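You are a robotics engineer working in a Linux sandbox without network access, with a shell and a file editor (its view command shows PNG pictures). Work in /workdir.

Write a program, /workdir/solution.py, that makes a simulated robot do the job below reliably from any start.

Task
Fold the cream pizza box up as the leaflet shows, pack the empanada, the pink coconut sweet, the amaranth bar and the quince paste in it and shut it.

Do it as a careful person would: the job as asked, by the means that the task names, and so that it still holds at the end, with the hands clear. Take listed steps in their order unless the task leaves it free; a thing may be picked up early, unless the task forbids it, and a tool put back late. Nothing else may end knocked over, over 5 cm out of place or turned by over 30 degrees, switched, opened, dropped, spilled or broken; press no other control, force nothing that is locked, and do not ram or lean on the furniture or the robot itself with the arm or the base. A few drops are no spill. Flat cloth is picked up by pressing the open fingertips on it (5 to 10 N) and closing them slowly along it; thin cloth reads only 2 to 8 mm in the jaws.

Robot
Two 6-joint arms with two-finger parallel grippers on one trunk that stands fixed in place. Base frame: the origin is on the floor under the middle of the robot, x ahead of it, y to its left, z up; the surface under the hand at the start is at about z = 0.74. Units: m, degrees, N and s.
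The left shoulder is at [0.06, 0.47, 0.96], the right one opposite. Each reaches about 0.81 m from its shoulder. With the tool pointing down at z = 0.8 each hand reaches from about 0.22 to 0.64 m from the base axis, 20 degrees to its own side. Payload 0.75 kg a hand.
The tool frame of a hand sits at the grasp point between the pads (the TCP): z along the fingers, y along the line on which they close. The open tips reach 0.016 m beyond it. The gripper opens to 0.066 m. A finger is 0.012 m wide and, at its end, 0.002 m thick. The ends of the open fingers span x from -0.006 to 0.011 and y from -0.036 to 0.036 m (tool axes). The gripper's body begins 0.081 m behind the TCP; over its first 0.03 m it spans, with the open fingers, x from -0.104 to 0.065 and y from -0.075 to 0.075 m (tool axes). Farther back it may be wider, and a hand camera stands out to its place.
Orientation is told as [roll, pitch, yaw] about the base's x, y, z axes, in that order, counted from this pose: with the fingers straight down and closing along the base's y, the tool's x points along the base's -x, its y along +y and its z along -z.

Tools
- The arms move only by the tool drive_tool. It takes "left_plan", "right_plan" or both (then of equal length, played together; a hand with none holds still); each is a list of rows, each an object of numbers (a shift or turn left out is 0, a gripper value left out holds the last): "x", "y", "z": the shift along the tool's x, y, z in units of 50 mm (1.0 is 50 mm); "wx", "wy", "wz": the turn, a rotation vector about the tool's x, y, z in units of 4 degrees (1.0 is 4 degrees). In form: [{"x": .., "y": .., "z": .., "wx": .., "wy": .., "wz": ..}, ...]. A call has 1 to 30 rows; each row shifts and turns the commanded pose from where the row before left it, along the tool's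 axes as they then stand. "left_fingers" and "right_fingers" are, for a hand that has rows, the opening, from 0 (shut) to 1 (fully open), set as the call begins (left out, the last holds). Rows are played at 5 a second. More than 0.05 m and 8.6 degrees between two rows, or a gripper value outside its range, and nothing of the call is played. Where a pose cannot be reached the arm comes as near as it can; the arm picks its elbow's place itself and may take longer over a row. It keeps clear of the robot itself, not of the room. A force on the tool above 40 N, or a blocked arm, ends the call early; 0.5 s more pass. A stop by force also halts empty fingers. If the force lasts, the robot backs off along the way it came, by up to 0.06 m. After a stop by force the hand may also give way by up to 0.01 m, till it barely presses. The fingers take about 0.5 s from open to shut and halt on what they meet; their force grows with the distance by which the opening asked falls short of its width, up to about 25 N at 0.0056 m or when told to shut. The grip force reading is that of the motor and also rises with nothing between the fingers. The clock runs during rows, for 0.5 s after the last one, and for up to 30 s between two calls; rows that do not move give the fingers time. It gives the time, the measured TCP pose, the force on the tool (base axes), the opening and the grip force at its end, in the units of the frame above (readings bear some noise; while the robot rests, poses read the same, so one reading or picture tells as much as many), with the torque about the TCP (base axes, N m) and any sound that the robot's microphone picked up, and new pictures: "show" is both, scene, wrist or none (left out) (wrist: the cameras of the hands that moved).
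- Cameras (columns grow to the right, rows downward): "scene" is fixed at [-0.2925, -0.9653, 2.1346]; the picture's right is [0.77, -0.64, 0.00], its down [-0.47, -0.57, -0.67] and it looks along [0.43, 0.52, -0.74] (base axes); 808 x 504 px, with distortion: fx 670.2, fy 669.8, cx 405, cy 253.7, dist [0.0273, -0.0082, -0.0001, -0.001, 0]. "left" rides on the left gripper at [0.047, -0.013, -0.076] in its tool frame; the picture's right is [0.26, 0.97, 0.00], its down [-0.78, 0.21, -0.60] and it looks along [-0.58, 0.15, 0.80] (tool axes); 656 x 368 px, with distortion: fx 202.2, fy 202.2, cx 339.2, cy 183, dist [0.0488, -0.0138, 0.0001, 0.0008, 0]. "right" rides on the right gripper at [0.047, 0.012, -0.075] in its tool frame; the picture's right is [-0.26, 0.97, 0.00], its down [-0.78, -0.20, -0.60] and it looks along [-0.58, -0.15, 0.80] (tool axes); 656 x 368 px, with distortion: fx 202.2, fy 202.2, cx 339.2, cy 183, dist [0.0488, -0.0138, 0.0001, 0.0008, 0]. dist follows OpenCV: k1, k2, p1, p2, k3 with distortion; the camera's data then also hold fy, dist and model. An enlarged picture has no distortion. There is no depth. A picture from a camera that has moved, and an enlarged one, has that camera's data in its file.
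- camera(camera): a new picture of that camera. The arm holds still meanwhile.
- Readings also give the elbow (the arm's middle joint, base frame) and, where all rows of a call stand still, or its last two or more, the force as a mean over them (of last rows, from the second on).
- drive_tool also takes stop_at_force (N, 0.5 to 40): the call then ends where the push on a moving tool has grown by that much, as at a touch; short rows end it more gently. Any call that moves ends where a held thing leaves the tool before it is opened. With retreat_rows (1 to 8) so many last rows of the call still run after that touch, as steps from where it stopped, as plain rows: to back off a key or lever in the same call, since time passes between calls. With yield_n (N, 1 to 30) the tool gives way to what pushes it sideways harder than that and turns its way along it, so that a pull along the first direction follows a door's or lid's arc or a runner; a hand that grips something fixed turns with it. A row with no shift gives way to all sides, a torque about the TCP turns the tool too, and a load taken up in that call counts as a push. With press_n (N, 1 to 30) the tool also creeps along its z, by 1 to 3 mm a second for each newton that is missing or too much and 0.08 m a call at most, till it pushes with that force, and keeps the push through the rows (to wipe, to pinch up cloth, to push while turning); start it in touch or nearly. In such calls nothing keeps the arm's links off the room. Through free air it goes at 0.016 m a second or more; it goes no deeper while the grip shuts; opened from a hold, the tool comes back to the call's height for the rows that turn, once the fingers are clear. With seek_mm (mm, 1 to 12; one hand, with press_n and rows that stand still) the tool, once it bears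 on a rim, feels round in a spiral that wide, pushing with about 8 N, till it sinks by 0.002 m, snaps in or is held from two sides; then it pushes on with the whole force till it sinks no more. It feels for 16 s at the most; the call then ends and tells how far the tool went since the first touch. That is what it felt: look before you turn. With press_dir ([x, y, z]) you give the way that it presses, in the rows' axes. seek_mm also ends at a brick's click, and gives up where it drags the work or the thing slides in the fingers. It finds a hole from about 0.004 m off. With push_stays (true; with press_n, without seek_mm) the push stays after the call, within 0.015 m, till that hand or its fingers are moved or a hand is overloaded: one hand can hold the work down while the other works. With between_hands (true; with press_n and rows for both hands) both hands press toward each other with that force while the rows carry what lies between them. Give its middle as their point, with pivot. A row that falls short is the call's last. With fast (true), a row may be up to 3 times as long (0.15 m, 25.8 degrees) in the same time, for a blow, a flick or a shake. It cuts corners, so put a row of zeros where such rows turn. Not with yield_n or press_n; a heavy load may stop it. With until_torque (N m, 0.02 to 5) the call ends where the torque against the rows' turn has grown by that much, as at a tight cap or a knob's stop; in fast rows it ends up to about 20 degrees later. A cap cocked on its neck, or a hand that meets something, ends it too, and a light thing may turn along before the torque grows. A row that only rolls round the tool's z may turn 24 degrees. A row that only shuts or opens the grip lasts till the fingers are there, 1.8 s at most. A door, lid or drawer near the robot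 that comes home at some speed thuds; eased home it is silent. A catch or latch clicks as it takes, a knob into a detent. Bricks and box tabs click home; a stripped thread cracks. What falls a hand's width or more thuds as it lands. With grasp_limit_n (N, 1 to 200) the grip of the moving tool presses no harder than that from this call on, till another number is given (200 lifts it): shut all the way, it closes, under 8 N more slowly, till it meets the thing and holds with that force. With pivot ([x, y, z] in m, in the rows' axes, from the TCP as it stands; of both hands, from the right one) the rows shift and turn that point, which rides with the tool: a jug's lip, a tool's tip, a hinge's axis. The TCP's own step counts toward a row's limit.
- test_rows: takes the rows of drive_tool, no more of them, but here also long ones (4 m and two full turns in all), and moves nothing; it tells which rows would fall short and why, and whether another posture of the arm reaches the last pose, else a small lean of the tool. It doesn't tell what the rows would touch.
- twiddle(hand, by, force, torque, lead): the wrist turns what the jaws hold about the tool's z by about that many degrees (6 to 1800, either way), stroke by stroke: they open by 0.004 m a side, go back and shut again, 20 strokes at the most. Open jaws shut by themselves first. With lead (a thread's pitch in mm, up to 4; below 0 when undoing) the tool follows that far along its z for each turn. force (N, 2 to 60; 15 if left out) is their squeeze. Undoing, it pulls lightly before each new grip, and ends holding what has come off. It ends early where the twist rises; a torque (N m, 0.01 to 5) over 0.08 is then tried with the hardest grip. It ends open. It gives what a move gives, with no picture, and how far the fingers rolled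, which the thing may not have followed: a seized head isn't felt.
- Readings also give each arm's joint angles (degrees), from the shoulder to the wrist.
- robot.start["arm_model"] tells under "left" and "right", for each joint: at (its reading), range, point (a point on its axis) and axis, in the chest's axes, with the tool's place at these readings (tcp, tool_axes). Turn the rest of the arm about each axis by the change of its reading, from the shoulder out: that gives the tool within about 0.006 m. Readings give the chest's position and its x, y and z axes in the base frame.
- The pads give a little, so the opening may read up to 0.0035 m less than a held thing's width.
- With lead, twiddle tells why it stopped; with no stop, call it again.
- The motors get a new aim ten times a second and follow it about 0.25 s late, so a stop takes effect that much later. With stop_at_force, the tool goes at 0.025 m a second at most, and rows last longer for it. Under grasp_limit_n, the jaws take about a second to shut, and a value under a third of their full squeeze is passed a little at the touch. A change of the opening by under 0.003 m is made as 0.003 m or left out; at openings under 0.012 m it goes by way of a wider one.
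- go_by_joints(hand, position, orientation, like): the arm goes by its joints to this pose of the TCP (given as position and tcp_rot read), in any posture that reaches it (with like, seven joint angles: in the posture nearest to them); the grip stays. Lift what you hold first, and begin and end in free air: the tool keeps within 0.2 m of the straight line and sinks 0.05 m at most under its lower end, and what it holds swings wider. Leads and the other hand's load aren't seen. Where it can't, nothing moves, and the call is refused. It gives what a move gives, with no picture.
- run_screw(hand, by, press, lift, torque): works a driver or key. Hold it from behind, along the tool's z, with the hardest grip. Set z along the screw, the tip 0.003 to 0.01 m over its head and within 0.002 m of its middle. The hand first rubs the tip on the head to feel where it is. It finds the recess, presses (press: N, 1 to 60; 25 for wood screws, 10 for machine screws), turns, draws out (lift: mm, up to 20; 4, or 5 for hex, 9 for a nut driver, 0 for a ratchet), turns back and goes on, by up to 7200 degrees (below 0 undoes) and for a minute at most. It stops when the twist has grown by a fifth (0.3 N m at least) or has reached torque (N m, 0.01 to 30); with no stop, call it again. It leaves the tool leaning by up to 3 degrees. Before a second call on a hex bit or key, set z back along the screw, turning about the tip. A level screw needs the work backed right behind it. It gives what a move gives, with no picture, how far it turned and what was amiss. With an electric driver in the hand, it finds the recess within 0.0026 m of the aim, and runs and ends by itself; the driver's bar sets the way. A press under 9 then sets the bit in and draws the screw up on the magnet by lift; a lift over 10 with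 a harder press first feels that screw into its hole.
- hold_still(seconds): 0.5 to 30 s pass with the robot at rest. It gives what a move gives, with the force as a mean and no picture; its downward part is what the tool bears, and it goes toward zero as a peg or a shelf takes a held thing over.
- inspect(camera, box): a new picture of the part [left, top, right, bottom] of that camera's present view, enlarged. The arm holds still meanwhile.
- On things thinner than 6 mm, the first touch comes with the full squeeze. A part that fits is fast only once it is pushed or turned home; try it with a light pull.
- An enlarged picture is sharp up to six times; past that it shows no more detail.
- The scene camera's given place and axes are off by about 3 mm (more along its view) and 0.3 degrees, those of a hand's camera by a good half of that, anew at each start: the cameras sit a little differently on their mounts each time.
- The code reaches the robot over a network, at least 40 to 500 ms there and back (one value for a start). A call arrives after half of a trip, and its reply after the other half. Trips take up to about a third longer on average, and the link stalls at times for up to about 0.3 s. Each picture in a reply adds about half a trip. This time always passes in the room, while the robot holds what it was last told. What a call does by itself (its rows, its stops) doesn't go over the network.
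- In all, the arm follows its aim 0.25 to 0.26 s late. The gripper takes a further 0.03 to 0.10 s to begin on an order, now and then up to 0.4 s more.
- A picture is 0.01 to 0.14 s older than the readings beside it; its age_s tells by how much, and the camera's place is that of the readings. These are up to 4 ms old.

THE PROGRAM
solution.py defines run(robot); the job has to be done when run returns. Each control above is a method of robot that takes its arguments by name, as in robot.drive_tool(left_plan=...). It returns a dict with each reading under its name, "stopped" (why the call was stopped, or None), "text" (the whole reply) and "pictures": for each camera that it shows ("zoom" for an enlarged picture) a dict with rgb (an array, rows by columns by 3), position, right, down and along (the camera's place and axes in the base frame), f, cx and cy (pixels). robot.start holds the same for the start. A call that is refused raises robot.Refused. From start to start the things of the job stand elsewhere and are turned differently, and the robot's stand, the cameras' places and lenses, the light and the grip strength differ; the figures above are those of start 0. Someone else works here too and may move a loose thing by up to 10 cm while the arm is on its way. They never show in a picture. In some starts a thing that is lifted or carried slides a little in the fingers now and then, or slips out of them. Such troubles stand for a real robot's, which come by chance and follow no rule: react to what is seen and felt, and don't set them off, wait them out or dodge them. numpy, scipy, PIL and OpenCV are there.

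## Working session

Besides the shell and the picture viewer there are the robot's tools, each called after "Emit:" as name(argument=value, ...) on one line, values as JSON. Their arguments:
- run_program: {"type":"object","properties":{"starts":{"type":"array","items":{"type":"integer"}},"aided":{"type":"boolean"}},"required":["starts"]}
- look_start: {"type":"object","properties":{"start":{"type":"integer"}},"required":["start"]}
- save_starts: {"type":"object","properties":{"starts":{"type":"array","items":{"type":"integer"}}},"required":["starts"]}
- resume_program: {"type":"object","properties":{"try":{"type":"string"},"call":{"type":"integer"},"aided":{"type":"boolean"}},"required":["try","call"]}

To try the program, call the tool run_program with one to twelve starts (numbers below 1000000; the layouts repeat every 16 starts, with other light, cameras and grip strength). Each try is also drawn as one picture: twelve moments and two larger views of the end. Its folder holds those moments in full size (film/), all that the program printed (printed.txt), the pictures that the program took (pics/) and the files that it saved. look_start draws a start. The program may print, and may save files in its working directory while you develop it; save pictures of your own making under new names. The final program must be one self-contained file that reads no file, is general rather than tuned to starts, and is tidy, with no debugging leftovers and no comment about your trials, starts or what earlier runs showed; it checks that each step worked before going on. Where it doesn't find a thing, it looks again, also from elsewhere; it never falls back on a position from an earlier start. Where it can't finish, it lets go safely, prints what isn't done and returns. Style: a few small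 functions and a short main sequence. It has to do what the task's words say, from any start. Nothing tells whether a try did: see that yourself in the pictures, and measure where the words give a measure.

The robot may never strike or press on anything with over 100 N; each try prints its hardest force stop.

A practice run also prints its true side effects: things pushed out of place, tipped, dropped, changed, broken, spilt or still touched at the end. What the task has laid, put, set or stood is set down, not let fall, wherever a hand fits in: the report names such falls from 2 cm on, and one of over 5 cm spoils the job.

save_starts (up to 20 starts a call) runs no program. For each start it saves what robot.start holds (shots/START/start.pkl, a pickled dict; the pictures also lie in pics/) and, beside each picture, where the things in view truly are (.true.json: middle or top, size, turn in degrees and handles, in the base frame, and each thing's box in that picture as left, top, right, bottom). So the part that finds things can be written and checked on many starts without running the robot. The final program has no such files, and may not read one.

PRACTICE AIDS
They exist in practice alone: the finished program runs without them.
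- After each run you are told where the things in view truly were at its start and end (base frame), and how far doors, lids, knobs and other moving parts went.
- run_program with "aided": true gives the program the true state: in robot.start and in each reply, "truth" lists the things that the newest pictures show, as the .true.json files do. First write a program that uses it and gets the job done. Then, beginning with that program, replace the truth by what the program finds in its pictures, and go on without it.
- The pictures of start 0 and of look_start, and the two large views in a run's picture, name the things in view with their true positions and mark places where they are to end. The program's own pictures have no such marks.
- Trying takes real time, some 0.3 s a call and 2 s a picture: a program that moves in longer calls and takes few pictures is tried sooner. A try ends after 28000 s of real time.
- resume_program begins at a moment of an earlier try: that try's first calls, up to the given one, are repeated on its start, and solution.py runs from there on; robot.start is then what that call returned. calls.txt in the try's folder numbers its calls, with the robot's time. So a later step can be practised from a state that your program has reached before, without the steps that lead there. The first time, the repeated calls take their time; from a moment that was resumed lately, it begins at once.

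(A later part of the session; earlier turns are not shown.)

Emit:
run_program(starts=[202,204,208,209,211,212,213,214,215,220,221,222], aided=true)

```text
start 202: the program ran to its end; ended at 1816 s after 840 calls; force stops 0; side effects: none; picture: runs/082_start202/film.png
truly, at the start (base frame, m): cream pizza box middle [0.517, 0.189, 0.741], turned -29.0 degrees; empanada middle [0.442, -0.297, 0.759], turned 152.0 degrees; cream pizza box inside top [0.518, 0.19, 0.743], turned -29.0 degrees; pink coconut sweet middle [0.477, -0.217, 0.759], turned 62.0 degrees; amaranth bar middle [0.568, -0.266, 0.758], turned 148.0 degrees; quince paste middle [0.534, -0.343, 0.758], turned 156.0 degrees; cream pizza box left front ear middle [0.37, 0.141, 0.741], turned to -0.0 degrees (shut 90.0, open 0.0); cream pizza box inner wall middle [0.437, 0.043, 0.741], turned to 0.0 degrees (shut 90.0, open 0.0); cream pizza box wall top middle [0.45, 0.067, 0.741], turned to -0.0 degrees (shut 90.0, open 0.0); cream pizza box front wall middle [0.464, 0.091, 0.741], turned to -0.0 degrees (shut 90.0, open 0.0); sweets board middle [0.505, -0.28, 0.744], turned 62.0 degrees; cream pizza box left side middle [0.424, 0.24, 0.741], turned to 0.0 degrees (shut 90.0, open 0.0); cream pizza box right front ear middle [0.556, 0.039, 0.741], turned to -0.0 degrees (shut 90.0, open 0.0); cream pizza box right side middle [0.61, 0.138, 0.741], turned to 0.0 degrees (shut 90.0, open 0.0); cream pizza box left back ear middle [0.477, 0.337, 0.741], turned to 0.0 degrees (shut 90.0, open 0.0); cream pizza box back wall middle [0.571, 0.287, 0.741], turned to -0.0 degrees (shut 90.0, open 0.0)
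truly, at the end (base frame, m): cream pizza box middle [0.396, -0.046, 0.741], turned 0.0 degrees; cream pizza box inside top [0.396, -0.045, 0.743], turned 0.0 degrees; cream pizza box wall top middle [0.397, -0.13, 0.791], turned to 88.4 degrees (shut 90.0, open 0.0); cream pizza box left front ear middle [0.344, -0.13, 0.766], turned to 89.6 degrees (shut 90.0, open 0.0); cream pizza box front wall middle [0.397, -0.133, 0.766], turned to 89.4 degrees (shut 90.0, open 0.0); cream pizza box inner wall middle [0.397, -0.126, 0.767], turned to 90.8 degrees (shut 90.0, open 0.0); cream pizza box lid flap middle [0.397, -0.122, 0.768], turned to 87.0 degrees (shut 90.0, open 0.0); cream pizza box lid middle [0.396, -0.039, 0.79], turned to 92.8 degrees (shut 90.0, open 0.0); cream pizza box left lid wing middle [0.32, -0.043, 0.77], turned to 93.5 degrees (shut 90.0, open 0.0); cream pizza box left side middle [0.314, -0.047, 0.766], turned to 89.3 degrees (shut 90.0, open 0.0); sweets board middle [0.506, -0.28, 0.744], turned 62.0 degrees; cream pizza box right lid wing middle [0.471, -0.042, 0.771], turned to 96.8 degrees (shut 90.0, open 0.0); cream pizza box right side middle [0.478, -0.046, 0.766], turned to 89.3 degrees (shut 90.0, open 0.0); cream pizza box left back ear middle [0.341, 0.037, 0.766], turned to 89.6 degrees (shut 90.0, open 0.0); cream pizza box back wall middle [0.395, 0.041, 0.766], turned to 87.9 degrees (shut 90.0, open 0.0)
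truly, parts that move: cream pizza box left front ear turns from 90 (shut) to 0 (open) degrees: -0 at the start, -25.8 to 138.7 on the way, 89.6 at the end; cream pizza box inner wall turns from 90 (shut) to 0 (open) degrees: 0 at the start, 0 to 148.6 on the way, 90.8 at the end; cream pizza box wall top turns from 90 (shut) to 0 (open) degrees: -0 at the start, -0 to 90.3 on the way, 88.4 at the end; cream pizza box front wall turns from 90 (shut) to 0 (open) degrees: -0 at the start, -0.1 to 91 on the way, 89.4 at the end; cream pizza box left side turns from 90 (shut) to 0 (open) degrees: 0 at the start, 0 to 140.4 on the way, 89.3 at the end; cream pizza box right front ear turns from 90 (shut) to 0 (open) degrees: -0 at the start, -24.8 to 140 on the way, 89.6 at the end; cream pizza box right side turns from 90 (shut) to 0 (open) degrees: 0 at the start, 0 to 141.7 on the way, 89.3 at the end; cream pizza box left back ear turns from 90 (shut) to 0 (open) degrees: 0 at the start, -12.1 to 153.9 on the way, 89.6 at the end

start 204: the program ran to its end; ended at 1449 s after 860 calls; force stops 0; side effects: none; picture: runs/082_start204/film.png
truly, at the start (base frame, m): cream pizza box middle [0.461, 0.041, 0.741], turned -8.0 degrees; empanada middle [0.463, -0.394, 0.759], turned -104.0 degrees; cream pizza box inside top [0.461, 0.043, 0.743], turned -8.0 degrees; pink coconut sweet middle [0.377, -0.381, 0.759], turned 166.0 degrees; amaranth bar middle [0.401, -0.281, 0.758], turned -108.0 degrees; quince paste middle [0.484, -0.294, 0.758], turned -100.0 degrees; cream pizza box left front ear middle [0.341, -0.056, 0.741], turned to -0.0 degrees (shut 90.0, open 0.0); cream pizza box left side middle [0.355, 0.055, 0.741], turned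 to 0.0 degrees (shut 90.0, open 0.0); sweets board middle [0.431, -0.337, 0.744], turned 166.0 degrees; cream pizza box front wall middle [0.446, -0.069, 0.741], turned to -0.0 degrees (shut 90.0, open 0.0); cream pizza box wall top middle [0.442, -0.097, 0.741], turned to -0.0 degrees (shut 90.0, open 0.0); cream pizza box inner wall middle [0.438, -0.124, 0.741], turned to 0.0 degrees (shut 90.0, open 0.0); cream pizza box left back ear middle [0.37, 0.165, 0.741], turned to 0.0 degrees (shut 90.0, open 0.0); cream pizza box back wall middle [0.475, 0.151, 0.741], turned to -0.0 degrees (shut 90.0, open 0.0); cream pizza box right front ear middle [0.551, -0.084, 0.741], turned to -0.0 degrees (shut 90.0, open 0.0); cream pizza box right side middle [0.566, 0.027, 0.741], turned to 0.0 degrees (shut 90.0, open 0.0)
truly, at the end (base frame, m): cream pizza box inside top [0.382, -0.056, 0.743], turned -2.0 degrees; cream pizza box wall top middle [0.38, -0.142, 0.791], turned to 87.7 degrees (shut 90.0, open 0.0); cream pizza box left front ear middle [0.327, -0.14, 0.766], turned to 89.6 degrees (shut 90.0, open 0.0); cream pizza box front wall middle [0.38, -0.145, 0.766], turned to 89.4 degrees (shut 90.0, open 0.0); cream pizza box lid flap middle [0.38, -0.133, 0.77], turned to 87.0 degrees (shut 90.0, open 0.0); cream pizza box inner wall middle [0.38, -0.138, 0.767], turned to 91.4 degrees (shut 90.0, open 0.0); sweets board middle [0.431, -0.337, 0.744], turned 166.0 degrees; cream pizza box lid middle [0.382, -0.051, 0.79], turned to 92.6 degrees (shut 90.0, open 0.0); cream pizza box left lid wing middle [0.306, -0.052, 0.771], turned to 91.8 degrees (shut 90.0, open 0.0); cream pizza box left side middle [0.3, -0.056, 0.766], turned to 89.4 degrees (shut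 90.0, open 0.0); cream pizza box right lid wing middle [0.457, -0.056, 0.771], turned to 96.1 degrees (shut 90.0, open 0.0); cream pizza box right side middle [0.464, -0.06, 0.766], turned to 89.2 degrees (shut 90.0, open 0.0); cream pizza box back wall middle [0.385, 0.03, 0.766], turned to 87.5 degrees (shut 90.0, open 0.0)
truly, parts that move: cream pizza box left front ear turns from 90 (shut) to 0 (open) degrees: -0 at the start, -21.1 to 136.8 on the way, 89.6 at the end; cream pizza box left side turns from 90 (shut) to 0 (open) degrees: 0 at the start, 0 to 140.1 on the way, 89.4 at the end; cream pizza box front wall turns from 90 (shut) to 0 (open) degrees: -0 at the start, -0.1 to 91.3 on the way, 89.4 at the end; cream pizza box wall top turns from 90 (shut) to 0 (open) degrees: -0 at the start, -0.9 to 89.6 on the way, 87.7 at the end; cream pizza box inner wall turns from 90 (shut) to 0 (open) degrees: 0 at the start, 0 to 148 on the way, 91.4 at the end; cream pizza box left back ear turns from 90 (shut) to 0 (open) degrees: 0 at the start, -11.5 to 152.9 on the way, 89.6 at the end; cream pizza box back wall turns from 90 (shut) to 0 (open) degrees: -0 at the start, -0.1 to 90.5 on the way, 87.5 at the end; cream pizza box right front ear turns from 90 (shut) to 0 (open) degrees: -0 at the start, -26.4 to 136.9 on the way, 89.6 at the end

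start 208: the program ran to its end; ended at 1537 s after 937 calls; force stops 1, the hardest at 40 N; side effects: none; picture: runs/082_start208/film.png
truly, at the start (base frame, m): cream pizza box middle [0.457, 0.025, 0.741], turned -22.0 degrees; empanada middle [0.49, -0.38, 0.759], turned -95.0 degrees; cream pizza box inside top [0.458, 0.026, 0.743], turned -22.0 degrees; pink coconut sweet middle [0.404, -0.38, 0.759], turned 175.0 degrees; amaranth bar middle [0.413, -0.277, 0.758], turned -99.0 degrees; quince paste middle [0.497, -0.278, 0.758], turned -91.0 degrees; cream pizza box left side middle [0.359, 0.065, 0.741], turned to 0.0 degrees (shut 90.0, open 0.0); cream pizza box left front ear middle [0.317, -0.039, 0.741], turned to -0.0 degrees (shut 90.0, open 0.0); sweets board middle [0.45, -0.329, 0.744], turned 175.0 degrees; cream pizza box front wall middle [0.415, -0.078, 0.741], turned to -0.0 degrees (shut 90.0, open 0.0); cream pizza box wall top middle [0.404, -0.104, 0.741], turned to -0.0 degrees (shut 90.0, open 0.0); cream pizza box inner wall middle [0.394, -0.129, 0.741], turned to 0.0 degrees (shut 90.0, open 0.0); cream pizza box left back ear middle [0.402, 0.167, 0.741], turned to 0.0 degrees (shut 90.0, open 0.0); cream pizza box back wall middle [0.5, 0.128, 0.741], turned to -0.0 degrees (shut 90.0, open 0.0); cream pizza box right side middle [0.556, -0.016, 0.741], turned to 0.0 degrees (shut 90.0, open 0.0); cream pizza box right front ear middle [0.513, -0.12, 0.741], turned to -0.0 degrees (shut 90.0, open 0.0)
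truly, at the end (base frame, m): cream pizza box inside top [0.41, -0.046, 0.743], turned 2.0 degrees; cream pizza box wall top middle [0.413, -0.132, 0.791], turned to 87.8 degrees (shut 90.0, open 0.0); cream pizza box front wall middle [0.413, -0.135, 0.766], turned to 89.4 degrees (shut 90.0, open 0.0); cream pizza box lid flap middle [0.413, -0.123, 0.77], turned to 87.0 degrees (shut 90.0, open 0.0); sweets board middle [0.452, -0.328, 0.744], turned 175.0 degrees; cream pizza box left lid wing middle [0.334, -0.047, 0.771], turned to 93.3 degrees (shut 90.0, open 0.0); cream pizza box left side middle [0.328, -0.051, 0.766], turned to 89.5 degrees (shut 90.0, open 0.0); cream pizza box lid middle [0.41, -0.041, 0.79], turned to 92.6 degrees (shut 90.0, open 0.0); cream pizza box right lid wing middle [0.485, -0.041, 0.771], turned to 95.1 degrees (shut 90.0, open 0.0); cream pizza box right side middle [0.492, -0.045, 0.766], turned to 89.2 degrees (shut 90.0, open 0.0); cream pizza box left back ear middle [0.353, 0.033, 0.766], turned to 89.4 degrees (shut 90.0, open 0.0); cream pizza box back wall middle [0.407, 0.04, 0.766], turned to 87.4 degrees (shut 90.0, open 0.0)
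truly, parts that move: cream pizza box left side turns from 90 (shut) to 0 (open) degrees: 0 at the start, 0 to 141.3 on the way, 89.5 at the end; cream pizza box left front ear turns from 90 (shut) to 0 (open) degrees: -0 at the start, -26.5 to 138.1 on the way, 89.6 at the end; cream pizza box front wall turns from 90 (shut) to 0 (open) degrees: -0 at the start, -0.1 to 90.7 on the way, 89.4 at the end; cream pizza box wall top turns from 90 (shut) to 0 (open) degrees: -0 at the start, -0.5 to 89.5 on the way, 87.8 at the end; cream pizza box inner wall turns from 90 (shut) to 0 (open) degrees: 0 at the start, 0 to 149.9 on the way, 91.4 at the end; cream pizza box left back ear turns from 90 (shut) to 0 (open) degrees: 0 at the start, -14.1 to 154.2 on the way, 89.4 at the end; cream pizza box back wall turns from 90 (shut) to 0 (open) degrees: -0 at the start, -0.1 to 90.5 on the way, 87.4 at the end; cream pizza box right side turns from 90 (shut) to 0 (open) degrees: 0 at the start, 0 to 142.8 on the way, 89.2 at the end
fold_front_ears: the right hand was stopped

start 209: the program ran to its end; ended at 1596 s after 960 calls; force stops 0; side effects: none; picture: runs/082_start209/film.png
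truly, at the start (base frame, m): cream pizza box middle [0.428, 0.063, 0.741], turned 1.0 degrees; empanada middle [0.444, -0.359, 0.759], turned -163.0 degrees; cream pizza box inside top [0.428, 0.065, 0.743], turned 1.0 degrees; pink coconut sweet middle [0.413, -0.279, 0.759], turned 107.0 degrees; amaranth bar middle [0.512, -0.249, 0.758], turned -167.0 degrees; quince paste middle [0.542, -0.328, 0.758], turned -159.0 degrees; sweets board middle [0.478, -0.303, 0.744], turned 107.0 degrees; cream pizza box left side middle [0.322, 0.062, 0.741], turned to 0.0 degrees (shut 90.0, open 0.0); cream pizza box left front ear middle [0.323, -0.05, 0.741], turned to -0.0 degrees (shut 90.0, open 0.0); cream pizza box front wall middle [0.429, -0.048, 0.741], turned to -0.0 degrees (shut 90.0, open 0.0); cream pizza box wall top middle [0.429, -0.076, 0.741], turned to -0.0 degrees (shut 90.0, open 0.0); cream pizza box left back ear middle [0.321, 0.173, 0.741], turned to 0.0 degrees (shut 90.0, open 0.0); cream pizza box inner wall middle [0.43, -0.103, 0.741], turned to 0.0 degrees (shut 90.0, open 0.0); cream pizza box back wall middle [0.427, 0.175, 0.741], turned to -0.0 degrees (shut 90.0, open 0.0); cream pizza box right side middle [0.534, 0.065, 0.741], turned to 0.0 degrees (shut 90.0, open 0.0); cream pizza box right front ear middle [0.535, -0.048, 0.741], turned to -0.0 degrees (shut 90.0, open 0.0)
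truly, at the end (base frame, m): cream pizza box middle [0.405, -0.054, 0.741], turned 1.0 degrees; cream pizza box inside top [0.405, -0.052, 0.743], turned 1.0 degrees; cream pizza box wall top middle [0.407, -0.137, 0.791], turned to 87.0 degrees (shut 90.0, open 0.0); cream pizza box left front ear middle [0.354, -0.138, 0.766], turned to 89.6 degrees (shut 90.0, open 0.0); cream pizza box front wall middle [0.407, -0.141, 0.766], turned to 89.4 degrees (shut 90.0, open 0.0); cream pizza box lid flap middle [0.407, -0.129, 0.772], turned to 87.5 degrees (shut 90.0, open 0.0); cream pizza box inner wall middle [0.407, -0.134, 0.767], turned to 92.2 degrees (shut 90.0, open 0.0); sweets board middle [0.478, -0.303, 0.744], turned 107.0 degrees; cream pizza box left lid wing middle [0.329, -0.051, 0.772], turned to 92.3 degrees (shut 90.0, open 0.0); cream pizza box lid middle [0.405, -0.047, 0.791], turned to 92.1 degrees (shut 90.0, open 0.0); cream pizza box left side middle [0.323, -0.055, 0.766], turned to 89.1 degrees (shut 90.0, open 0.0); cream pizza box right lid wing middle [0.48, -0.049, 0.772], turned to 95.4 degrees (shut 90.0, open 0.0); cream pizza box right side middle [0.487, -0.053, 0.766], turned to 89.2 degrees (shut 90.0, open 0.0); cream pizza box back wall middle [0.404, 0.034, 0.766], turned to 87.4 degrees (shut 90.0, open 0.0)
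truly, parts that move: cream pizza box left side turns from 90 (shut) to 0 (open) degrees: 0 at the start, 0 to 138 on the way, 89.1 at the end; cream pizza box left front ear turns from 90 (shut) to 0 (open) degrees: -0 at the start, -13.7 to 135 on the way, 89.6 at the end; cream pizza box front wall turns from 90 (shut) to 0 (open) degrees: -0 at the start, -0.1 to 91.3 on the way, 89.4 at the end; cream pizza box wall top turns from 90 (shut) to 0 (open) degrees: -0 at the start, -0 to 88.8 on the way, 87 at the end; cream pizza box left back ear turns from 90 (shut) to 0 (open) degrees: 0 at the start, -7 to 152.9 on the way, 89.4 at the end; cream pizza box inner wall turns from 90 (shut) to 0 (open) degrees: 0 at the start, -0.1 to 148.3 on the way, 92.2 at the end; cream pizza box back wall turns from 90 (shut) to 0 (open) degrees: -0 at the start, -0.1 to 90.5 on the way, 87.4 at the end; cream pizza box right side turns from 90 (shut) to 0 (open) degrees: 0 at the start, 0 to 139.1 on the way, 89.2 at the end
fold_lid_panels: the left wing does not stay folded

start 211: the program ran to its end; ended at 1497 s after 933 calls; force stops 1, the hardest at 40 N; side effects: none; picture: runs/082_start211/film.png
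truly, at the start (base frame, m): cream pizza box middle [0.431, 0.072, 0.741], turned 29.0 degrees; empanada middle [0.427, -0.345, 0.759], turned -157.0 degrees; cream pizza box inside top [0.43, 0.074, 0.743], turned 29.0 degrees; pink coconut sweet middle [0.387, -0.268, 0.759], turned 113.0 degrees; amaranth bar middle [0.482, -0.228, 0.758], turned -161.0 degrees; quince paste middle [0.521, -0.303, 0.758], turned -153.0 degrees; sweets board middle [0.454, -0.285, 0.744], turned 113.0 degrees; cream pizza box left side middle [0.338, 0.021, 0.741], turned to 0.0 degrees (shut 90.0, open 0.0); cream pizza box left back ear middle [0.285, 0.118, 0.741], turned to 0.0 degrees (shut 90.0, open 0.0); cream pizza box back wall middle [0.377, 0.17, 0.741], turned to -0.0 degrees (shut 90.0, open 0.0); cream pizza box left front ear middle [0.393, -0.078, 0.741], turned to -0.0 degrees (shut 90.0, open 0.0); cream pizza box front wall middle [0.485, -0.025, 0.741], turned to -0.0 degrees (shut 90.0, open 0.0); cream pizza box wall top middle [0.498, -0.05, 0.741], turned to -0.0 degrees (shut 90.0, open 0.0); cream pizza box right side middle [0.524, 0.124, 0.741], turned to 0.0 degrees (shut 90.0, open 0.0); cream pizza box left lid wing middle [0.24, 0.219, 0.741], turned to 0.0 degrees (shut 90.0, open 0.0); cream pizza box inner wall middle [0.512, -0.074, 0.741], turned to 0.0 degrees (shut 90.0, open 0.0)
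truly, at the end (base frame, m): cream pizza box middle [0.393, -0.052, 0.741], turned -1.0 degrees; cream pizza box inside top [0.393, -0.05, 0.743], turned -1.0 degrees; cream pizza box wall top middle [0.392, -0.135, 0.791], turned to 83.7 degrees (shut 90.0, open 0.0); cream pizza box left front ear middle [0.339, -0.135, 0.766], turned to 89.6 degrees (shut 90.0, open 0.0); cream pizza box front wall middle [0.392, -0.138, 0.766], turned to 89.4 degrees (shut 90.0, open 0.0); cream pizza box lid flap middle [0.392, -0.127, 0.77], turned to 86.9 degrees (shut 90.0, open 0.0); cream pizza box inner wall middle [0.392, -0.131, 0.767], turned to 95.5 degrees (shut 90.0, open 0.0); sweets board middle [0.454, -0.285, 0.744], turned 113.0 degrees; cream pizza box lid middle [0.393, -0.045, 0.79], turned to 92.8 degrees (shut 90.0, open 0.0); cream pizza box left lid wing middle [0.316, -0.047, 0.771], turned to 92.5 degrees (shut 90.0, open 0.0); cream pizza box left side middle [0.311, -0.051, 0.766], turned to 90.0 degrees (shut 90.0, open 0.0); cream pizza box right lid wing middle [0.47, -0.048, 0.771], turned to 89.0 degrees (shut 90.0, open 0.0); cream pizza box right side middle [0.474, -0.052, 0.766], turned to 89.2 degrees (shut 90.0, open 0.0); cream pizza box left back ear middle [0.339, 0.032, 0.766], turned to 89.4 degrees (shut 90.0, open 0.0); cream pizza box back wall middle [0.393, 0.036, 0.766], turned to 87.4 degrees (shut 90.0, open 0.0); cream pizza box right back ear middle [0.448, 0.031, 0.766], turned to 89.5 degrees (shut 90.0, open 0.0)
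truly, parts that move: cream pizza box left side turns from 90 (shut) to 0 (open) degrees: 0 at the start, 0 to 140.9 on the way, 90 at the end; cream pizza box left back ear turns from 90 (shut) to 0 (open) degrees: 0 at the start, -13.1 to 151.7 on the way, 89.4 at the end; cream pizza box back wall turns from 90 (shut) to 0 (open) degrees: -0 at the start, -0.1 to 90.5 on the way, 87.4 at the end; cream pizza box left front ear turns from 90 (shut) to 0 (open) degrees: -0 at the start, -23.4 to 138 on the way, 89.6 at the end; cream pizza box front wall turns from 90 (shut) to 0 (open) degrees: -0 at the start, -0.1 to 90.6 on the way, 89.4 at the end; cream pizza box wall top turns from 90 (shut) to 0 (open) degrees: -0 at the start, -0 to 85.3 on the way, 83.7 at the end; cream pizza box right side turns from 90 (shut) to 0 (open) degrees: 0 at the start, 0 to 144.4 on the way, 89.2 at the end; cream pizza box left lid wing turns from 90 (shut) to 0 (open) degrees: 0 at the start, 0 to 158 on the way, 92.5 at the end
fold_front_ears: the right hand was stopped

start 212: the program ran to its end; ended at 1750 s after 853 calls; force stops 0; side effects: none; picture: runs/082_start212/film.png
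truly, at the start (base frame, m): cream pizza box middle [0.463, 0.035, 0.741], turned 4.0 degrees; empanada middle [0.485, -0.31, 0.759], turned -37.0 degrees; cream pizza box inside top [0.463, 0.037, 0.743], turned 4.0 degrees; pink coconut sweet middle [0.439, -0.384, 0.759], turned -127.0 degrees; amaranth bar middle [0.357, -0.323, 0.758], turned -41.0 degrees; quince paste middle [0.401, -0.251, 0.758], turned -33.0 degrees; cream pizza box left side middle [0.357, 0.027, 0.741], turned to 0.0 degrees (shut 90.0, open 0.0); cream pizza box left back ear middle [0.349, 0.138, 0.741], turned to 0.0 degrees (shut 90.0, open 0.0); cream pizza box left front ear middle [0.365, -0.085, 0.741], turned to -0.0 degrees (shut 90.0, open 0.0); sweets board middle [0.42, -0.317, 0.744], turned -127.0 degrees; cream pizza box front wall middle [0.471, -0.076, 0.741], turned to -0.0 degrees (shut 90.0, open 0.0); cream pizza box back wall middle [0.455, 0.146, 0.741], turned to -0.0 degrees (shut 90.0, open 0.0); cream pizza box wall top middle [0.473, -0.104, 0.741], turned to -0.0 degrees (shut 90.0, open 0.0); cream pizza box inner wall middle [0.475, -0.131, 0.741], turned to 0.0 degrees (shut 90.0, open 0.0); cream pizza box right side middle [0.569, 0.043, 0.741], turned to 0.0 degrees (shut 90.0, open 0.0); cream pizza box left lid wing middle [0.351, 0.248, 0.741], turned to 0.0 degrees (shut 90.0, open 0.0)
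truly, at the end (base frame, m): cream pizza box middle [0.394, -0.052, 0.741], turned 1.0 degrees; cream pizza box inside top [0.394, -0.05, 0.743], turned 1.0 degrees; cream pizza box wall top middle [0.395, -0.136, 0.791], turned to 87.7 degrees (shut 90.0, open 0.0); cream pizza box left front ear middle [0.343, -0.136, 0.766], turned to 89.6 degrees (shut 90.0, open 0.0); cream pizza box front wall middle [0.395, -0.139, 0.766], turned to 89.4 degrees (shut 90.0, open 0.0); cream pizza box lid flap middle [0.395, -0.127, 0.769], turned to 86.8 degrees (shut 90.0, open 0.0); cream pizza box inner wall middle [0.395, -0.132, 0.767], turned to 91.4 degrees (shut 90.0, open 0.0); sweets board middle [0.422, -0.317, 0.744], turned -127.0 degrees; cream pizza box lid middle [0.394, -0.045, 0.79], turned to 92.9 degrees (shut 90.0, open 0.0); cream pizza box left lid wing middle [0.318, -0.05, 0.771], turned to 92.8 degrees (shut 90.0, open 0.0); cream pizza box left side middle [0.312, -0.054, 0.766], turned to 89.3 degrees (shut 90.0, open 0.0); cream pizza box right lid wing middle [0.47, -0.047, 0.771], turned to 91.6 degrees (shut 90.0, open 0.0); cream pizza box right side middle [0.476, -0.051, 0.766], turned to 89.3 degrees (shut 90.0, open 0.0); cream pizza box left back ear middle [0.338, 0.03, 0.766], turned to 89.7 degrees (shut 90.0, open 0.0); cream pizza box back wall middle [0.392, 0.035, 0.766], turned to 87.6 degrees (shut 90.0, open 0.0); cream pizza box right back ear middle [0.447, 0.032, 0.766], turned to 89.7 degrees (shut 90.0, open 0.0)
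truly, parts that move: cream pizza box left side turns from 90 (shut) to 0 (open) degrees: 0 at the start, 0 to 140.1 on the way, 89.3 at the end; cream pizza box left back ear turns from 90 (shut) to 0 (open) degrees: 0 at the start, -11.6 to 152.9 on the way, 89.7 at the end; cream pizza box left front ear turns from 90 (shut) to 0 (open) degrees: -0 at the start, -26.3 to 138 on the way, 89.6 at the end; cream pizza box front wall turns from 90 (shut) to 0 (open) degrees: -0 at the start, -0.1 to 91.3 on the way, 89.4 at the end; cream pizza box back wall turns from 90 (shut) to 0 (open) degrees: -0 at the start, -0.1 to 90.5 on the way, 87.6 at the end; cream pizza box wall top turns from 90 (shut) to 0 (open) degrees: -0 at the start, -1.3 to 89.6 on the way, 87.7 at the end; cream pizza box inner wall turns from 90 (shut) to 0 (open) degrees: 0 at the start, 0 to 148.7 on the way, 91.4 at the end; cream pizza box right side turns from 90 (shut) to 0 (open) degrees: 0 at the start, 0 to 138.9 on the way, 89.3 at the end

start 213: the program ran to its end; ended at 1569 s after 860 calls; force stops 0; side effects: none; picture: runs/082_start213/film.png
truly, at the start (base frame, m): cream pizza box middle [0.449, 0.079, 0.741], turned 15.0 degrees; empanada middle [0.457, -0.247, 0.759], turned 40.0 degrees; cream pizza box inside top [0.449, 0.081, 0.743], turned 15.0 degrees; pink coconut sweet middle [0.517, -0.309, 0.759], turned -50.0 degrees; amaranth bar middle [0.438, -0.375, 0.758], turned 36.0 degrees; quince paste middle [0.379, -0.314, 0.758], turned 44.0 degrees; cream pizza box left side middle [0.347, 0.051, 0.741], turned to 0.0 degrees (shut 90.0, open 0.0); sweets board middle [0.448, -0.312, 0.744], turned -50.0 degrees; cream pizza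 box left front ear middle [0.377, -0.057, 0.741], turned to -0.0 degrees (shut 90.0, open 0.0); cream pizza box left back ear middle [0.318, 0.158, 0.741], turned to 0.0 degrees (shut 90.0, open 0.0); cream pizza box front wall middle [0.479, -0.028, 0.741], turned to -0.0 degrees (shut 90.0, open 0.0); cream pizza box back wall middle [0.42, 0.186, 0.741], turned to -0.0 degrees (shut 90.0, open 0.0); cream pizza box wall top middle [0.486, -0.055, 0.741], turned to -0.0 degrees (shut 90.0, open 0.0); cream pizza box inner wall middle [0.493, -0.082, 0.741], turned to 0.0 degrees (shut 90.0, open 0.0); cream pizza box right side middle [0.552, 0.107, 0.741], turned to 0.0 degrees (shut 90.0, open 0.0); cream pizza box left lid wing middle [0.298, 0.266, 0.741], turned to 0.0 degrees (shut 90.0, open 0.0)
truly, at the end (base frame, m): cream pizza box middle [0.395, -0.045, 0.741], turned 0.0 degrees; cream pizza box inside top [0.395, -0.043, 0.743], turned 0.0 degrees; cream pizza box wall top middle [0.395, -0.129, 0.791], turned to 85.6 degrees (shut 90.0, open 0.0); cream pizza box left front ear middle [0.343, -0.129, 0.766], turned to 89.6 degrees (shut 90.0, open 0.0); cream pizza box front wall middle [0.395, -0.132, 0.766], turned to 89.4 degrees (shut 90.0, open 0.0); cream pizza box lid flap middle [0.395, -0.12, 0.772], turned to 87.5 degrees (shut 90.0, open 0.0); cream pizza box inner wall middle [0.395, -0.125, 0.767], turned to 93.6 degrees (shut 90.0, open 0.0); sweets board middle [0.448, -0.312, 0.744], turned -51.0 degrees; cream pizza box lid middle [0.395, -0.038, 0.791], turned to 92.1 degrees (shut 90.0, open 0.0); cream pizza box left lid wing middle [0.319, -0.042, 0.772], turned to 91.8 degrees (shut 90.0, open 0.0); cream pizza box left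 side middle [0.313, -0.045, 0.766], turned to 89.2 degrees (shut 90.0, open 0.0); cream pizza box right lid wing middle [0.47, -0.041, 0.772], turned to 95.5 degrees (shut 90.0, open 0.0); cream pizza box right side middle [0.477, -0.045, 0.766], turned to 89.1 degrees (shut 90.0, open 0.0); cream pizza box left back ear middle [0.341, 0.038, 0.766], turned to 89.4 degrees (shut 90.0, open 0.0); cream pizza box back wall middle [0.395, 0.043, 0.766], turned to 87.4 degrees (shut 90.0, open 0.0)
truly, parts that move: cream pizza box left side turns from 90 (shut) to 0 (open) degrees: 0 at the start, 0 to 141.6 on the way, 89.2 at the end; cream pizza box left front ear turns from 90 (shut) to 0 (open) degrees: -0 at the start, -22.6 to 134.4 on the way, 89.6 at the end; cream pizza box left back ear turns from 90 (shut) to 0 (open) degrees: 0 at the start, -14.7 to 152.5 on the way, 89.4 at the end; cream pizza box front wall turns from 90 (shut) to 0 (open) degrees: -0 at the start, -0.1 to 90.6 on the way, 89.4 at the end; cream pizza box back wall turns from 90 (shut) to 0 (open) degrees: -0 at the start, -0.1 to 90.5 on the way, 87.4 at the end; cream pizza box wall top turns from 90 (shut) to 0 (open) degrees: -0 at the start, -0.5 to 87.3 on the way, 85.6 at the end; cream pizza box inner wall turns from 90 (shut) to 0 (open) degrees: 0 at the start, 0 to 142.2 on the way, 93.6 at the end; cream pizza box right side turns from 90 (shut) to 0 (open) degrees: 0 at the start, 0 to 138.7 on the way, 89.1 at the end

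start 214: the program ran to its end; ended at 1394 s after 828 calls; force stops 0; side effects: none; picture: runs/082_start214/film.png
truly, at the start (base frame, m): cream pizza box middle [0.402, 0.051, 0.741], turned 5.0 degrees; empanada middle [0.54, -0.337, 0.759], turned -75.0 degrees; cream pizza box inside top [0.402, 0.053, 0.743], turned 5.0 degrees; pink coconut sweet middle [0.458, -0.366, 0.759], turned -165.0 degrees; amaranth bar middle [0.431, -0.267, 0.758], turned -79.0 degrees; quince paste middle [0.51, -0.238, 0.758], turned -71.0 degrees; cream pizza box left side middle [0.296, 0.042, 0.741], turned to 0.0 degrees (shut 90.0, open 0.0); cream pizza box left back ear middle [0.287, 0.152, 0.741], turned to 0.0 degrees (shut 90.0, open 0.0); cream pizza box left front ear middle [0.306, -0.07, 0.741], turned to -0.0 degrees (shut 90.0, open 0.0); cream pizza box front wall middle [0.412, -0.06, 0.741], turned to -0.0 degrees (shut 90.0, open 0.0); cream pizza box back wall middle [0.392, 0.162, 0.741], turned to -0.0 degrees (shut 90.0, open 0.0); cream pizza box wall top middle [0.414, -0.088, 0.741], turned to -0.0 degrees (shut 90.0, open 0.0); sweets board middle [0.484, -0.302, 0.744], turned -165.0 degrees; cream pizza box right side middle [0.508, 0.06, 0.741], turned to 0.0 degrees (shut 90.0, open 0.0); cream pizza box inner wall middle [0.417, -0.115, 0.741], turned to 0.0 degrees (shut 90.0, open 0.0); cream pizza box right back ear middle [0.498, 0.171, 0.741], turned to 0.0 degrees (shut 90.0, open 0.0)
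truly, at the end (base frame, m): cream pizza box middle [0.38, -0.051, 0.741], turned -1.0 degrees; cream pizza box inside top [0.38, -0.049, 0.743], turned -1.0 degrees; cream pizza box wall top middle [0.379, -0.134, 0.791], turned to 85.3 degrees (shut 90.0, open 0.0); cream pizza box left front ear middle [0.327, -0.134, 0.766], turned to 89.6 degrees (shut 90.0, open 0.0); cream pizza box front wall middle [0.379, -0.138, 0.766], turned to 89.4 degrees (shut 90.0, open 0.0); cream pizza box lid flap middle [0.379, -0.126, 0.77], turned to 87.1 degrees (shut 90.0, open 0.0); cream pizza box inner wall middle [0.379, -0.131, 0.767], turned to 93.9 degrees (shut 90.0, open 0.0); cream pizza box lid middle [0.38, -0.044, 0.79], turned to 92.6 degrees (shut 90.0, open 0.0); cream pizza box left lid wing middle [0.304, -0.046, 0.771], turned to 92.2 degrees (shut 90.0, open 0.0); cream pizza box left side middle [0.298, -0.05, 0.766], turned to 89.2 degrees (shut 90.0, open 0.0); sweets board middle [0.485, -0.302, 0.744], turned -165.0 degrees; cream pizza box right lid wing middle [0.456, -0.048, 0.771], turned to 93.4 degrees (shut 90.0, open 0.0); cream pizza box left back ear middle [0.327, 0.033, 0.766], turned to 89.4 degrees (shut 90.0, open 0.0); cream pizza box right side middle [0.462, -0.052, 0.766], turned to 89.2 degrees (shut 90.0, open 0.0); cream pizza box back wall middle [0.381, 0.037, 0.766], turned to 87.4 degrees (shut 90.0, open 0.0); cream pizza box right back ear middle [0.435, 0.032, 0.766], turned to 89.4 degrees (shut 90.0, open 0.0)
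truly, parts that move: cream pizza box left side turns from 90 (shut) to 0 (open) degrees: 0 at the start, 0 to 141.4 on the way, 89.2 at the end; cream pizza box left back ear turns from 90 (shut) to 0 (open) degrees: 0 at the start, -14.4 to 151.4 on the way, 89.4 at the end; cream pizza box left front ear turns from 90 (shut) to 0 (open) degrees: -0 at the start, -28.3 to 136.3 on the way, 89.6 at the end; cream pizza box front wall turns from 90 (shut) to 0 (open) degrees: -0 at the start, -0.1 to 91.4 on the way, 89.4 at the end; cream pizza box back wall turns from 90 (shut) to 0 (open) degrees: -0 at the start, -0.1 to 90.5 on the way, 87.4 at the end; cream pizza box wall top turns from 90 (shut) to 0 (open) degrees: -0 at the start, -1 to 87.1 on the way, 85.3 at the end; cream pizza box right side turns from 90 (shut) to 0 (open) degrees: 0 at the start, 0 to 143.3 on the way, 89.2 at the end; cream pizza box inner wall turns from 90 (shut) to 0 (open) degrees: 0 at the start, 0 to 148.9 on the way, 93.9 at the end

start 215: the program ran to its end; ended at 1570 s after 823 calls; force stops 0; side effects: none; picture: runs/082_start215/film.png
truly, at the start (base frame, m): cream pizza box middle [0.465, 0.104, 0.741], turned 1.0 degrees; empanada middle [0.337, -0.304, 0.759], turned -177.0 degrees; cream pizza box inside top [0.465, 0.106, 0.743], turned 1.0 degrees; pink coconut sweet middle [0.326, -0.218, 0.759], turned 93.0 degrees; amaranth bar middle [0.429, -0.213, 0.758], turned 179.0 degrees; quince paste middle [0.44, -0.296, 0.758], turned -173.0 degrees; cream pizza box left side middle [0.359, 0.102, 0.741], turned to 0.0 degrees (shut 90.0, open 0.0); cream pizza box left front ear middle [0.362, -0.011, 0.741], turned to -0.0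 degrees (shut 90.0, open 0.0); sweets board middle [0.383, -0.257, 0.744], turned 93.0 degrees; cream pizza box front wall middle [0.468, -0.007, 0.741], turned to -0.0 degrees (shut 90.0, open 0.0); cream pizza box wall top middle [0.469, -0.035, 0.741], turned to -0.0 degrees (shut 90.0, open 0.0); cream pizza box inner wall middle [0.469, -0.062, 0.741], turned to 0.0 degrees (shut 90.0, open 0.0); cream pizza box left back ear middle [0.356, 0.212, 0.741], turned to 0.0 degrees (shut 90.0, open 0.0); cream pizza box back wall middle [0.462, 0.216, 0.741], turned to -0.0 degrees (shut 90.0, open 0.0); cream pizza box right side middle [0.571, 0.107, 0.741], turned to 0.0 degrees (shut 90.0, open 0.0); cream pizza box right front ear middle [0.574, -0.005, 0.741], turned to -0.0 degrees (shut 90.0, open 0.0)
truly, at the end (base frame, m): cream pizza box inside top [0.391, -0.054, 0.743], turned 0.0 degrees; cream pizza box wall top middle [0.391, -0.139, 0.791], turned to 88.4 degrees (shut 90.0, open 0.0); sweets board middle [0.385, -0.256, 0.744], turned 93.0 degrees; cream pizza box front wall middle [0.391, -0.142, 0.766], turned to 89.4 degrees (shut 90.0, open 0.0); cream pizza box lid flap middle [0.391, -0.131, 0.765], turned to 85.5 degrees (shut 90.0, open 0.0); cream pizza box right front ear middle [0.444, -0.138, 0.766], turned to 89.6 degrees (shut 90.0, open 0.0); cream pizza box lid middle [0.391, -0.048, 0.788], turned to 94.2 degrees (shut 90.0, open 0.0); cream pizza box left side middle [0.309, -0.056, 0.766], turned to 89.5 degrees (shut 90.0, open 0.0); cream pizza box left lid wing middle [0.315, -0.052, 0.768], turned to 92.3 degrees (shut 90.0, open 0.0); cream pizza box right lid wing middle [0.466, -0.051, 0.769], turned to 96.6 degrees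 (shut 90.0, open 0.0); cream pizza box right side middle [0.473, -0.055, 0.766], turned to 89.5 degrees (shut 90.0, open 0.0); cream pizza box back wall middle [0.39, 0.032, 0.766], turned to 87.8 degrees (shut 90.0, open 0.0); cream pizza box right back ear middle [0.444, 0.028, 0.766], turned to 89.7 degrees (shut 90.0, open 0.0)
truly, parts that move: cream pizza box left side turns from 90 (shut) to 0 (open) degrees: 0 at the start, 0 to 139.4 on the way, 89.5 at the end; cream pizza box left front ear turns from 90 (shut) to 0 (open) degrees: -0 at the start, -26.8 to 138.4 on the way, 89.6 at the end; cream pizza box front wall turns from 90 (shut) to 0 (open) degrees: -0 at the start, -0.1 to 90.6 on the way, 89.4 at the end; cream pizza box wall top turns from 90 (shut) to 0 (open) degrees: -0 at the start, -0 to 90.4 on the way, 88.4 at the end; cream pizza box inner wall turns from 90 (shut) to 0 (open) degrees: 0 at the start, 0 to 150.9 on the way, 90.7 at the end; cream pizza box left back ear turns from 90 (shut) to 0 (open) degrees: 0 at the start, -10.1 to 154.2 on the way, 89.7 at the end; cream pizza box back wall turns from 90 (shut) to 0 (open) degrees: -0 at the start, -0.1 to 90.5 on the way, 87.8 at the end; cream pizza box right side turns from 90 (shut) to 0 (open) degrees: 0 at the start, 0 to 144.1 on the way, 89.5 at the end

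start 220: the program ran to its end; ended at 1528 s after 843 calls; force stops 0; side effects: none; picture: runs/082_start220/film.png
truly, at the start (base frame, m): cream pizza box middle [0.461, 0.041, 0.741], turned -8.0 degrees; empanada middle [0.463, -0.394, 0.759], turned -104.0 degrees; cream pizza box inside top [0.461, 0.043, 0.743], turned -8.0 degrees; pink coconut sweet middle [0.377, -0.381, 0.759], turned 166.0 degrees; amaranth bar middle [0.401, -0.281, 0.758], turned -108.0 degrees; quince paste middle [0.484, -0.294, 0.758], turned -100.0 degrees; cream pizza box left front ear middle [0.341, -0.056, 0.741], turned to -0.0 degrees (shut 90.0, open 0.0); cream pizza box left side middle [0.355, 0.055, 0.741], turned to 0.0 degrees (shut 90.0, open 0.0); cream pizza box front wall middle [0.446, -0.069, 0.741], turned to -0.0 degrees (shut 90.0, open 0.0); cream pizza box wall top middle [0.442, -0.097, 0.741], turned to -0.0 degrees (shut 90.0, open 0.0); cream pizza box left back ear middle [0.37, 0.165, 0.741], turned to 0.0 degrees (shut 90.0, open 0.0); cream pizza box inner wall middle [0.438, -0.124, 0.741], turned to 0.0 degrees (shut 90.0, open 0.0); sweets board middle [0.431, -0.337, 0.744], turned 166.0 degrees; cream pizza box back wall middle [0.475, 0.151, 0.741], turned to -0.0 degrees (shut 90.0, open 0.0); cream pizza box right front ear middle [0.551, -0.084, 0.741], turned to -0.0 degrees (shut 90.0, open 0.0); cream pizza box right side middle [0.566, 0.027, 0.741], turned to 0.0 degrees (shut 90.0, open 0.0)
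truly, at the end (base frame, m): cream pizza box middle [0.381, -0.062, 0.741], turned 0.0 degrees; cream pizza box inside top [0.381, -0.06, 0.743], turned 0.0 degrees; cream pizza box wall top middle [0.38, -0.146, 0.791], turned to 88.0 degrees (shut 90.0, open 0.0); cream pizza box left front ear middle [0.328, -0.145, 0.766], turned to 89.6 degrees (shut 90.0, open 0.0); cream pizza box front wall middle [0.38, -0.149, 0.766], turned to 89.4 degrees (shut 90.0, open 0.0); cream pizza box lid flap middle [0.38, -0.137, 0.77], turned to 86.9 degrees (shut 90.0, open 0.0); cream pizza box inner wall middle [0.38, -0.142, 0.767], turned to 91.2 degrees (shut 90.0, open 0.0); sweets board middle [0.432, -0.337, 0.744], turned 166.0 degrees; cream pizza box lid middle [0.381, -0.055, 0.79], turned to 92.7 degrees (shut 90.0, open 0.0); cream pizza box left lid wing middle [0.304, -0.058, 0.771], turned to 91.7 degrees (shut 90.0, open 0.0); cream pizza box left side middle [0.299, -0.061, 0.766], turned to 90.5 degrees (shut 90.0, open 0.0); cream pizza box right lid wing middle [0.456, -0.059, 0.771], turned to 93.6 degrees (shut 90.0, open 0.0); cream pizza box right side middle [0.462, -0.063, 0.766], turned to 89.3 degrees (shut 90.0, open 0.0); cream pizza box left back ear middle [0.327, 0.022, 0.766], turned to 89.5 degrees (shut 90.0, open 0.0); cream pizza box back wall middle [0.381, 0.026, 0.766], turned to 87.4 degrees (shut 90.0, open 0.0); cream pizza box right back ear middle [0.435, 0.021, 0.766], turned to 89.4 degrees (shut 90.0, open 0.0)
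truly, parts that move: cream pizza box left front ear turns from 90 (shut) to 0 (open) degrees: -0 at the start, -34.3 to 136.6 on the way, 89.6 at the end; cream pizza box left side turns from 90 (shut) to 0 (open) degrees: 0 at the start, 0 to 138.7 on the way, 90.5 at the end; cream pizza box front wall turns from 90 (shut) to 0 (open) degrees: -0 at the start, -0.1 to 90.6 on the way, 89.4 at the end; cream pizza box wall top turns from 90 (shut) to 0 (open) degrees: -0 at the start, -0 to 89.8 on the way, 88 at the end; cream pizza box left back ear turns from 90 (shut) to 0 (open) degrees: 0 at the start, -8.6 to 151.3 on the way, 89.5 at the end; cream pizza box inner wall turns from 90 (shut) to 0 (open) degrees: 0 at the start, 0 to 148.8 on the way, 91.2 at the end; cream pizza box back wall turns from 90 (shut) to 0 (open) degrees: -0 at the start, -0.1 to 90.5 on the way, 87.4 at the end; cream pizza box right front ear turns from 90 (shut) to 0 (open) degrees: -0 at the start, -21.8 to 139.5 on the way, 89.6 at the end

start 221: the program ran to its end; ended at 1577 s after 896 calls; force stops 0; side effects: none; picture: runs/082_start221/film.png
truly, at the start (base frame, m): cream pizza box middle [0.435, 0.091, 0.741], turned 31.0 degrees; empanada middle [0.476, -0.284, 0.759], turned 117.0 degrees; cream pizza box inside top [0.434, 0.093, 0.743], turned 31.0 degrees; pink coconut sweet middle [0.549, -0.238, 0.759], turned 27.0 degrees; amaranth bar middle [0.597, -0.33, 0.758], turned 113.0 degrees; quince paste middle [0.525, -0.374, 0.758], turned 121.0 degrees; cream pizza box left side middle [0.344, 0.037, 0.741], turned to 0.0 degrees (shut 90.0, open 0.0); sweets board middle [0.537, -0.306, 0.744], turned 27.0 degrees; cream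 pizza box left back ear middle [0.287, 0.132, 0.741], turned to 0.0 degrees (shut 90.0, open 0.0); cream pizza box left front ear middle [0.402, -0.06, 0.741], turned to -0.0 degrees (shut 90.0, open 0.0); cream pizza box back wall middle [0.378, 0.187, 0.741], turned to -0.0 degrees (shut 90.0, open 0.0); cream pizza box front wall middle [0.492, -0.004, 0.741], turned to -0.0 degrees (shut 90.0, open 0.0); cream pizza box wall top middle [0.506, -0.028, 0.741], turned to -0.0 degrees (shut 90.0, open 0.0); cream pizza box right side middle [0.526, 0.146, 0.741], turned to -0.0 degrees (shut 90.0, open 0.0); cream pizza box inner wall middle [0.52, -0.052, 0.741], turned to 0.0 degrees (shut 90.0, open 0.0); cream pizza box left lid wing middle [0.24, 0.232, 0.741], turned to 0.0 degrees (shut 90.0, open 0.0)
truly, at the end (base frame, m): cream pizza box middle [0.389, -0.055, 0.741], turned 0.0 degrees; cream pizza box inside top [0.389, -0.054, 0.743], turned 0.0 degrees; cream pizza box wall top middle [0.389, -0.139, 0.791], turned to 84.5 degrees (shut 90.0, open 0.0); cream pizza box front wall middle [0.389, -0.142, 0.766], turned to 89.4 degrees (shut 90.0, open 0.0); cream pizza box lid flap middle [0.389, -0.131, 0.771], turned to 87.2 degrees (shut 90.0, open 0.0); cream pizza box lid middle [0.388, -0.048, 0.791], turned to 92.4 degrees (shut 90.0, open 0.0); cream pizza box left lid wing middle [0.312, -0.052, 0.772], turned to 92.4 degrees (shut 90.0, open 0.0); cream pizza box left side middle [0.307, -0.056, 0.766], turned to 89.6 degrees (shut 90.0, open 0.0); sweets board middle [0.538, -0.306, 0.744], turned 27.0 degrees; cream pizza box right lid wing middle [0.464, -0.051, 0.772], turned to 95.4 degrees (shut 90.0, open 0.0); cream pizza box left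 back ear middle [0.334, 0.028, 0.766], turned to 89.4 degrees (shut 90.0, open 0.0); cream pizza box right side middle [0.47, -0.055, 0.766], turned to 89.2 degrees (shut 90.0, open 0.0); cream pizza box back wall middle [0.388, 0.032, 0.766], turned to 87.4 degrees (shut 90.0, open 0.0); cream pizza box right back ear middle [0.442, 0.028, 0.766], turned to 89.5 degrees (shut 90.0, open 0.0)
truly, parts that move: cream pizza box left side turns from 90 (shut) to 0 (open) degrees: 0 at the start, 0 to 141.5 on the way, 89.6 at the end; cream pizza box left back ear turns from 90 (shut) to 0 (open) degrees: 0 at the start, -14.6 to 150.8 on the way, 89.4 at the end; cream pizza box left front ear turns from 90 (shut) to 0 (open) degrees: -0 at the start, -21.3 to 137.5 on the way, 89.6 at the end; cream pizza box back wall turns from 90 (shut) to 0 (open) degrees: -0 at the start, -0.1 to 90.5 on the way, 87.4 at the end; cream pizza box front wall turns from 90 (shut) to 0 (open) degrees: -0 at the start, -0.1 to 90.6 on the way, 89.4 at the end; cream pizza box wall top turns from 90 (shut) to 0 (open) degrees: -0 at the start, -1.1 to 86.2 on the way, 84.5 at the end; cream pizza box right side turns from 90 (shut) to 0 (open) degrees: -0 at the start, -0 to 137.7 on the way, 89.2 at the end; cream pizza box inner wall turns from 90 (shut) to 0 (open) degrees: 0 at the start, 0 to 146.5 on the way, 94.7 at the end

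start 222: the program ran to its end; ended at 1483 s after 920 calls; force stops 0; side effects: none; picture: runs/082_start222/film.png
truly, at the start (base frame, m): cream pizza box middle [0.423, 0.105, 0.741], turned -15.0 degrees; empanada middle [0.554, -0.321, 0.759], turned -60.0 degrees; cream pizza box inside top [0.423, 0.107, 0.743], turned -15.0 degrees; pink coconut sweet middle [0.482, -0.37, 0.759], turned -150.0 degrees; amaranth bar middle [0.432, -0.28, 0.758], turned -64.0 degrees; quince paste middle [0.501, -0.233, 0.758], turned -56.0 degrees; cream pizza box left front ear middle [0.291, 0.025, 0.741], turned to -0.0 degrees (shut 90.0, open 0.0); cream pizza box left side middle [0.321, 0.133, 0.741], turned to 0.0 degrees (shut 90.0, open 0.0); cream pizza box front wall middle [0.394, -0.002, 0.741], turned to -0.0 degrees (shut 90.0, open 0.0); cream pizza box wall top middle [0.386, -0.029, 0.741], turned to -0.0 degrees (shut 90.0, open 0.0); cream pizza box inner wall middle [0.379, -0.056, 0.741], turned to 0.0 degrees (shut 90.0, open 0.0); cream pizza box right front ear middle [0.496, -0.031, 0.741], turned to -0.0 degrees (shut 90.0, open 0.0); cream pizza box left back ear middle [0.35, 0.24, 0.741], turned to 0.0 degrees (shut 90.0, open 0.0); cream pizza box right side middle [0.525, 0.077, 0.741], turned to 0.0 degrees (shut 90.0, open 0.0); cream pizza box back wall middle [0.452, 0.212, 0.741], turned to -0.0 degrees (shut 90.0, open 0.0); sweets board middle [0.492, -0.301, 0.744], turned -150.0 degrees
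truly, at the end (base frame, m): cream pizza box middle [0.389, -0.051, 0.741], turned 1.0 degrees; cream pizza box inside top [0.389, -0.049, 0.743], turned 1.0 degrees; cream pizza box wall top middle [0.391, -0.134, 0.791], turned to 88.2 degrees (shut 90.0, open 0.0); cream pizza box left front ear middle [0.339, -0.135, 0.766], turned to 89.6 degrees (shut 90.0, open 0.0); cream pizza box front wall middle [0.391, -0.137, 0.766], turned to 89.4 degrees (shut 90.0, open 0.0); cream pizza box lid flap middle [0.391, -0.126, 0.771], turned to 87.2 degrees (shut 90.0, open 0.0); cream pizza box inner wall middle [0.391, -0.13, 0.767], turned to 91.0 degrees (shut 90.0, open 0.0); cream pizza box lid middle [0.389, -0.043, 0.791], turned to 92.4 degrees (shut 90.0, open 0.0); cream pizza box left lid wing middle [0.313, -0.048, 0.772], turned to 91.9 degrees (shut 90.0, open 0.0); cream pizza box left side middle [0.307, -0.052, 0.766], turned to 89.3 degrees (shut 90.0, open 0.0); sweets board middle [0.492, -0.301, 0.744], turned -151.0 degrees; cream pizza box right lid wing middle [0.465, -0.045, 0.772], turned to 92.0 degrees (shut 90.0, open 0.0); cream pizza box right side middle [0.471, -0.049, 0.766], turned to 89.2 degrees (shut 90.0, open 0.0); cream pizza box left back ear middle [0.333, 0.032, 0.766], turned to 89.4 degrees (shut 90.0, open 0.0); cream pizza box back wall middle [0.387, 0.037, 0.766], turned to 87.4 degrees (shut 90.0, open 0.0)
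truly, parts that move: cream pizza box left front ear turns from 90 (shut) to 0 (open) degrees: -0 at the start, -26.4 to 137.6 on the way, 89.6 at the end; cream pizza box left side turns from 90 (shut) to 0 (open) degrees: 0 at the start, 0 to 140.9 on the way, 89.3 at the end; cream pizza box front wall turns from 90 (shut) to 0 (open) degrees: -0 at the start, -0.1 to 90.6 on the way, 89.4 at the end; cream pizza box wall top turns from 90 (shut) to 0 (open) degrees: -0 at the start, -0.6 to 89.8 on the way, 88.2 at the end; cream pizza box inner wall turns from 90 (shut) to 0 (open) degrees: 0 at the start, 0 to 145.2 on the way, 91 at the end; cream pizza box right front ear turns from 90 (shut) to 0 (open) degrees: -0 at the start, -24.1 to 140.5 on the way, 89.6 at the end; cream pizza box left back ear turns from 90 (shut) to 0 (open) degrees: 0 at the start, -13.2 to 152.5 on the way, 89.4 at the end; cream pizza box right side turns from 90 (shut) to 0 (open) degrees: 0 at the start, 0 to 142.7 on the way, 89.2 at the end
```

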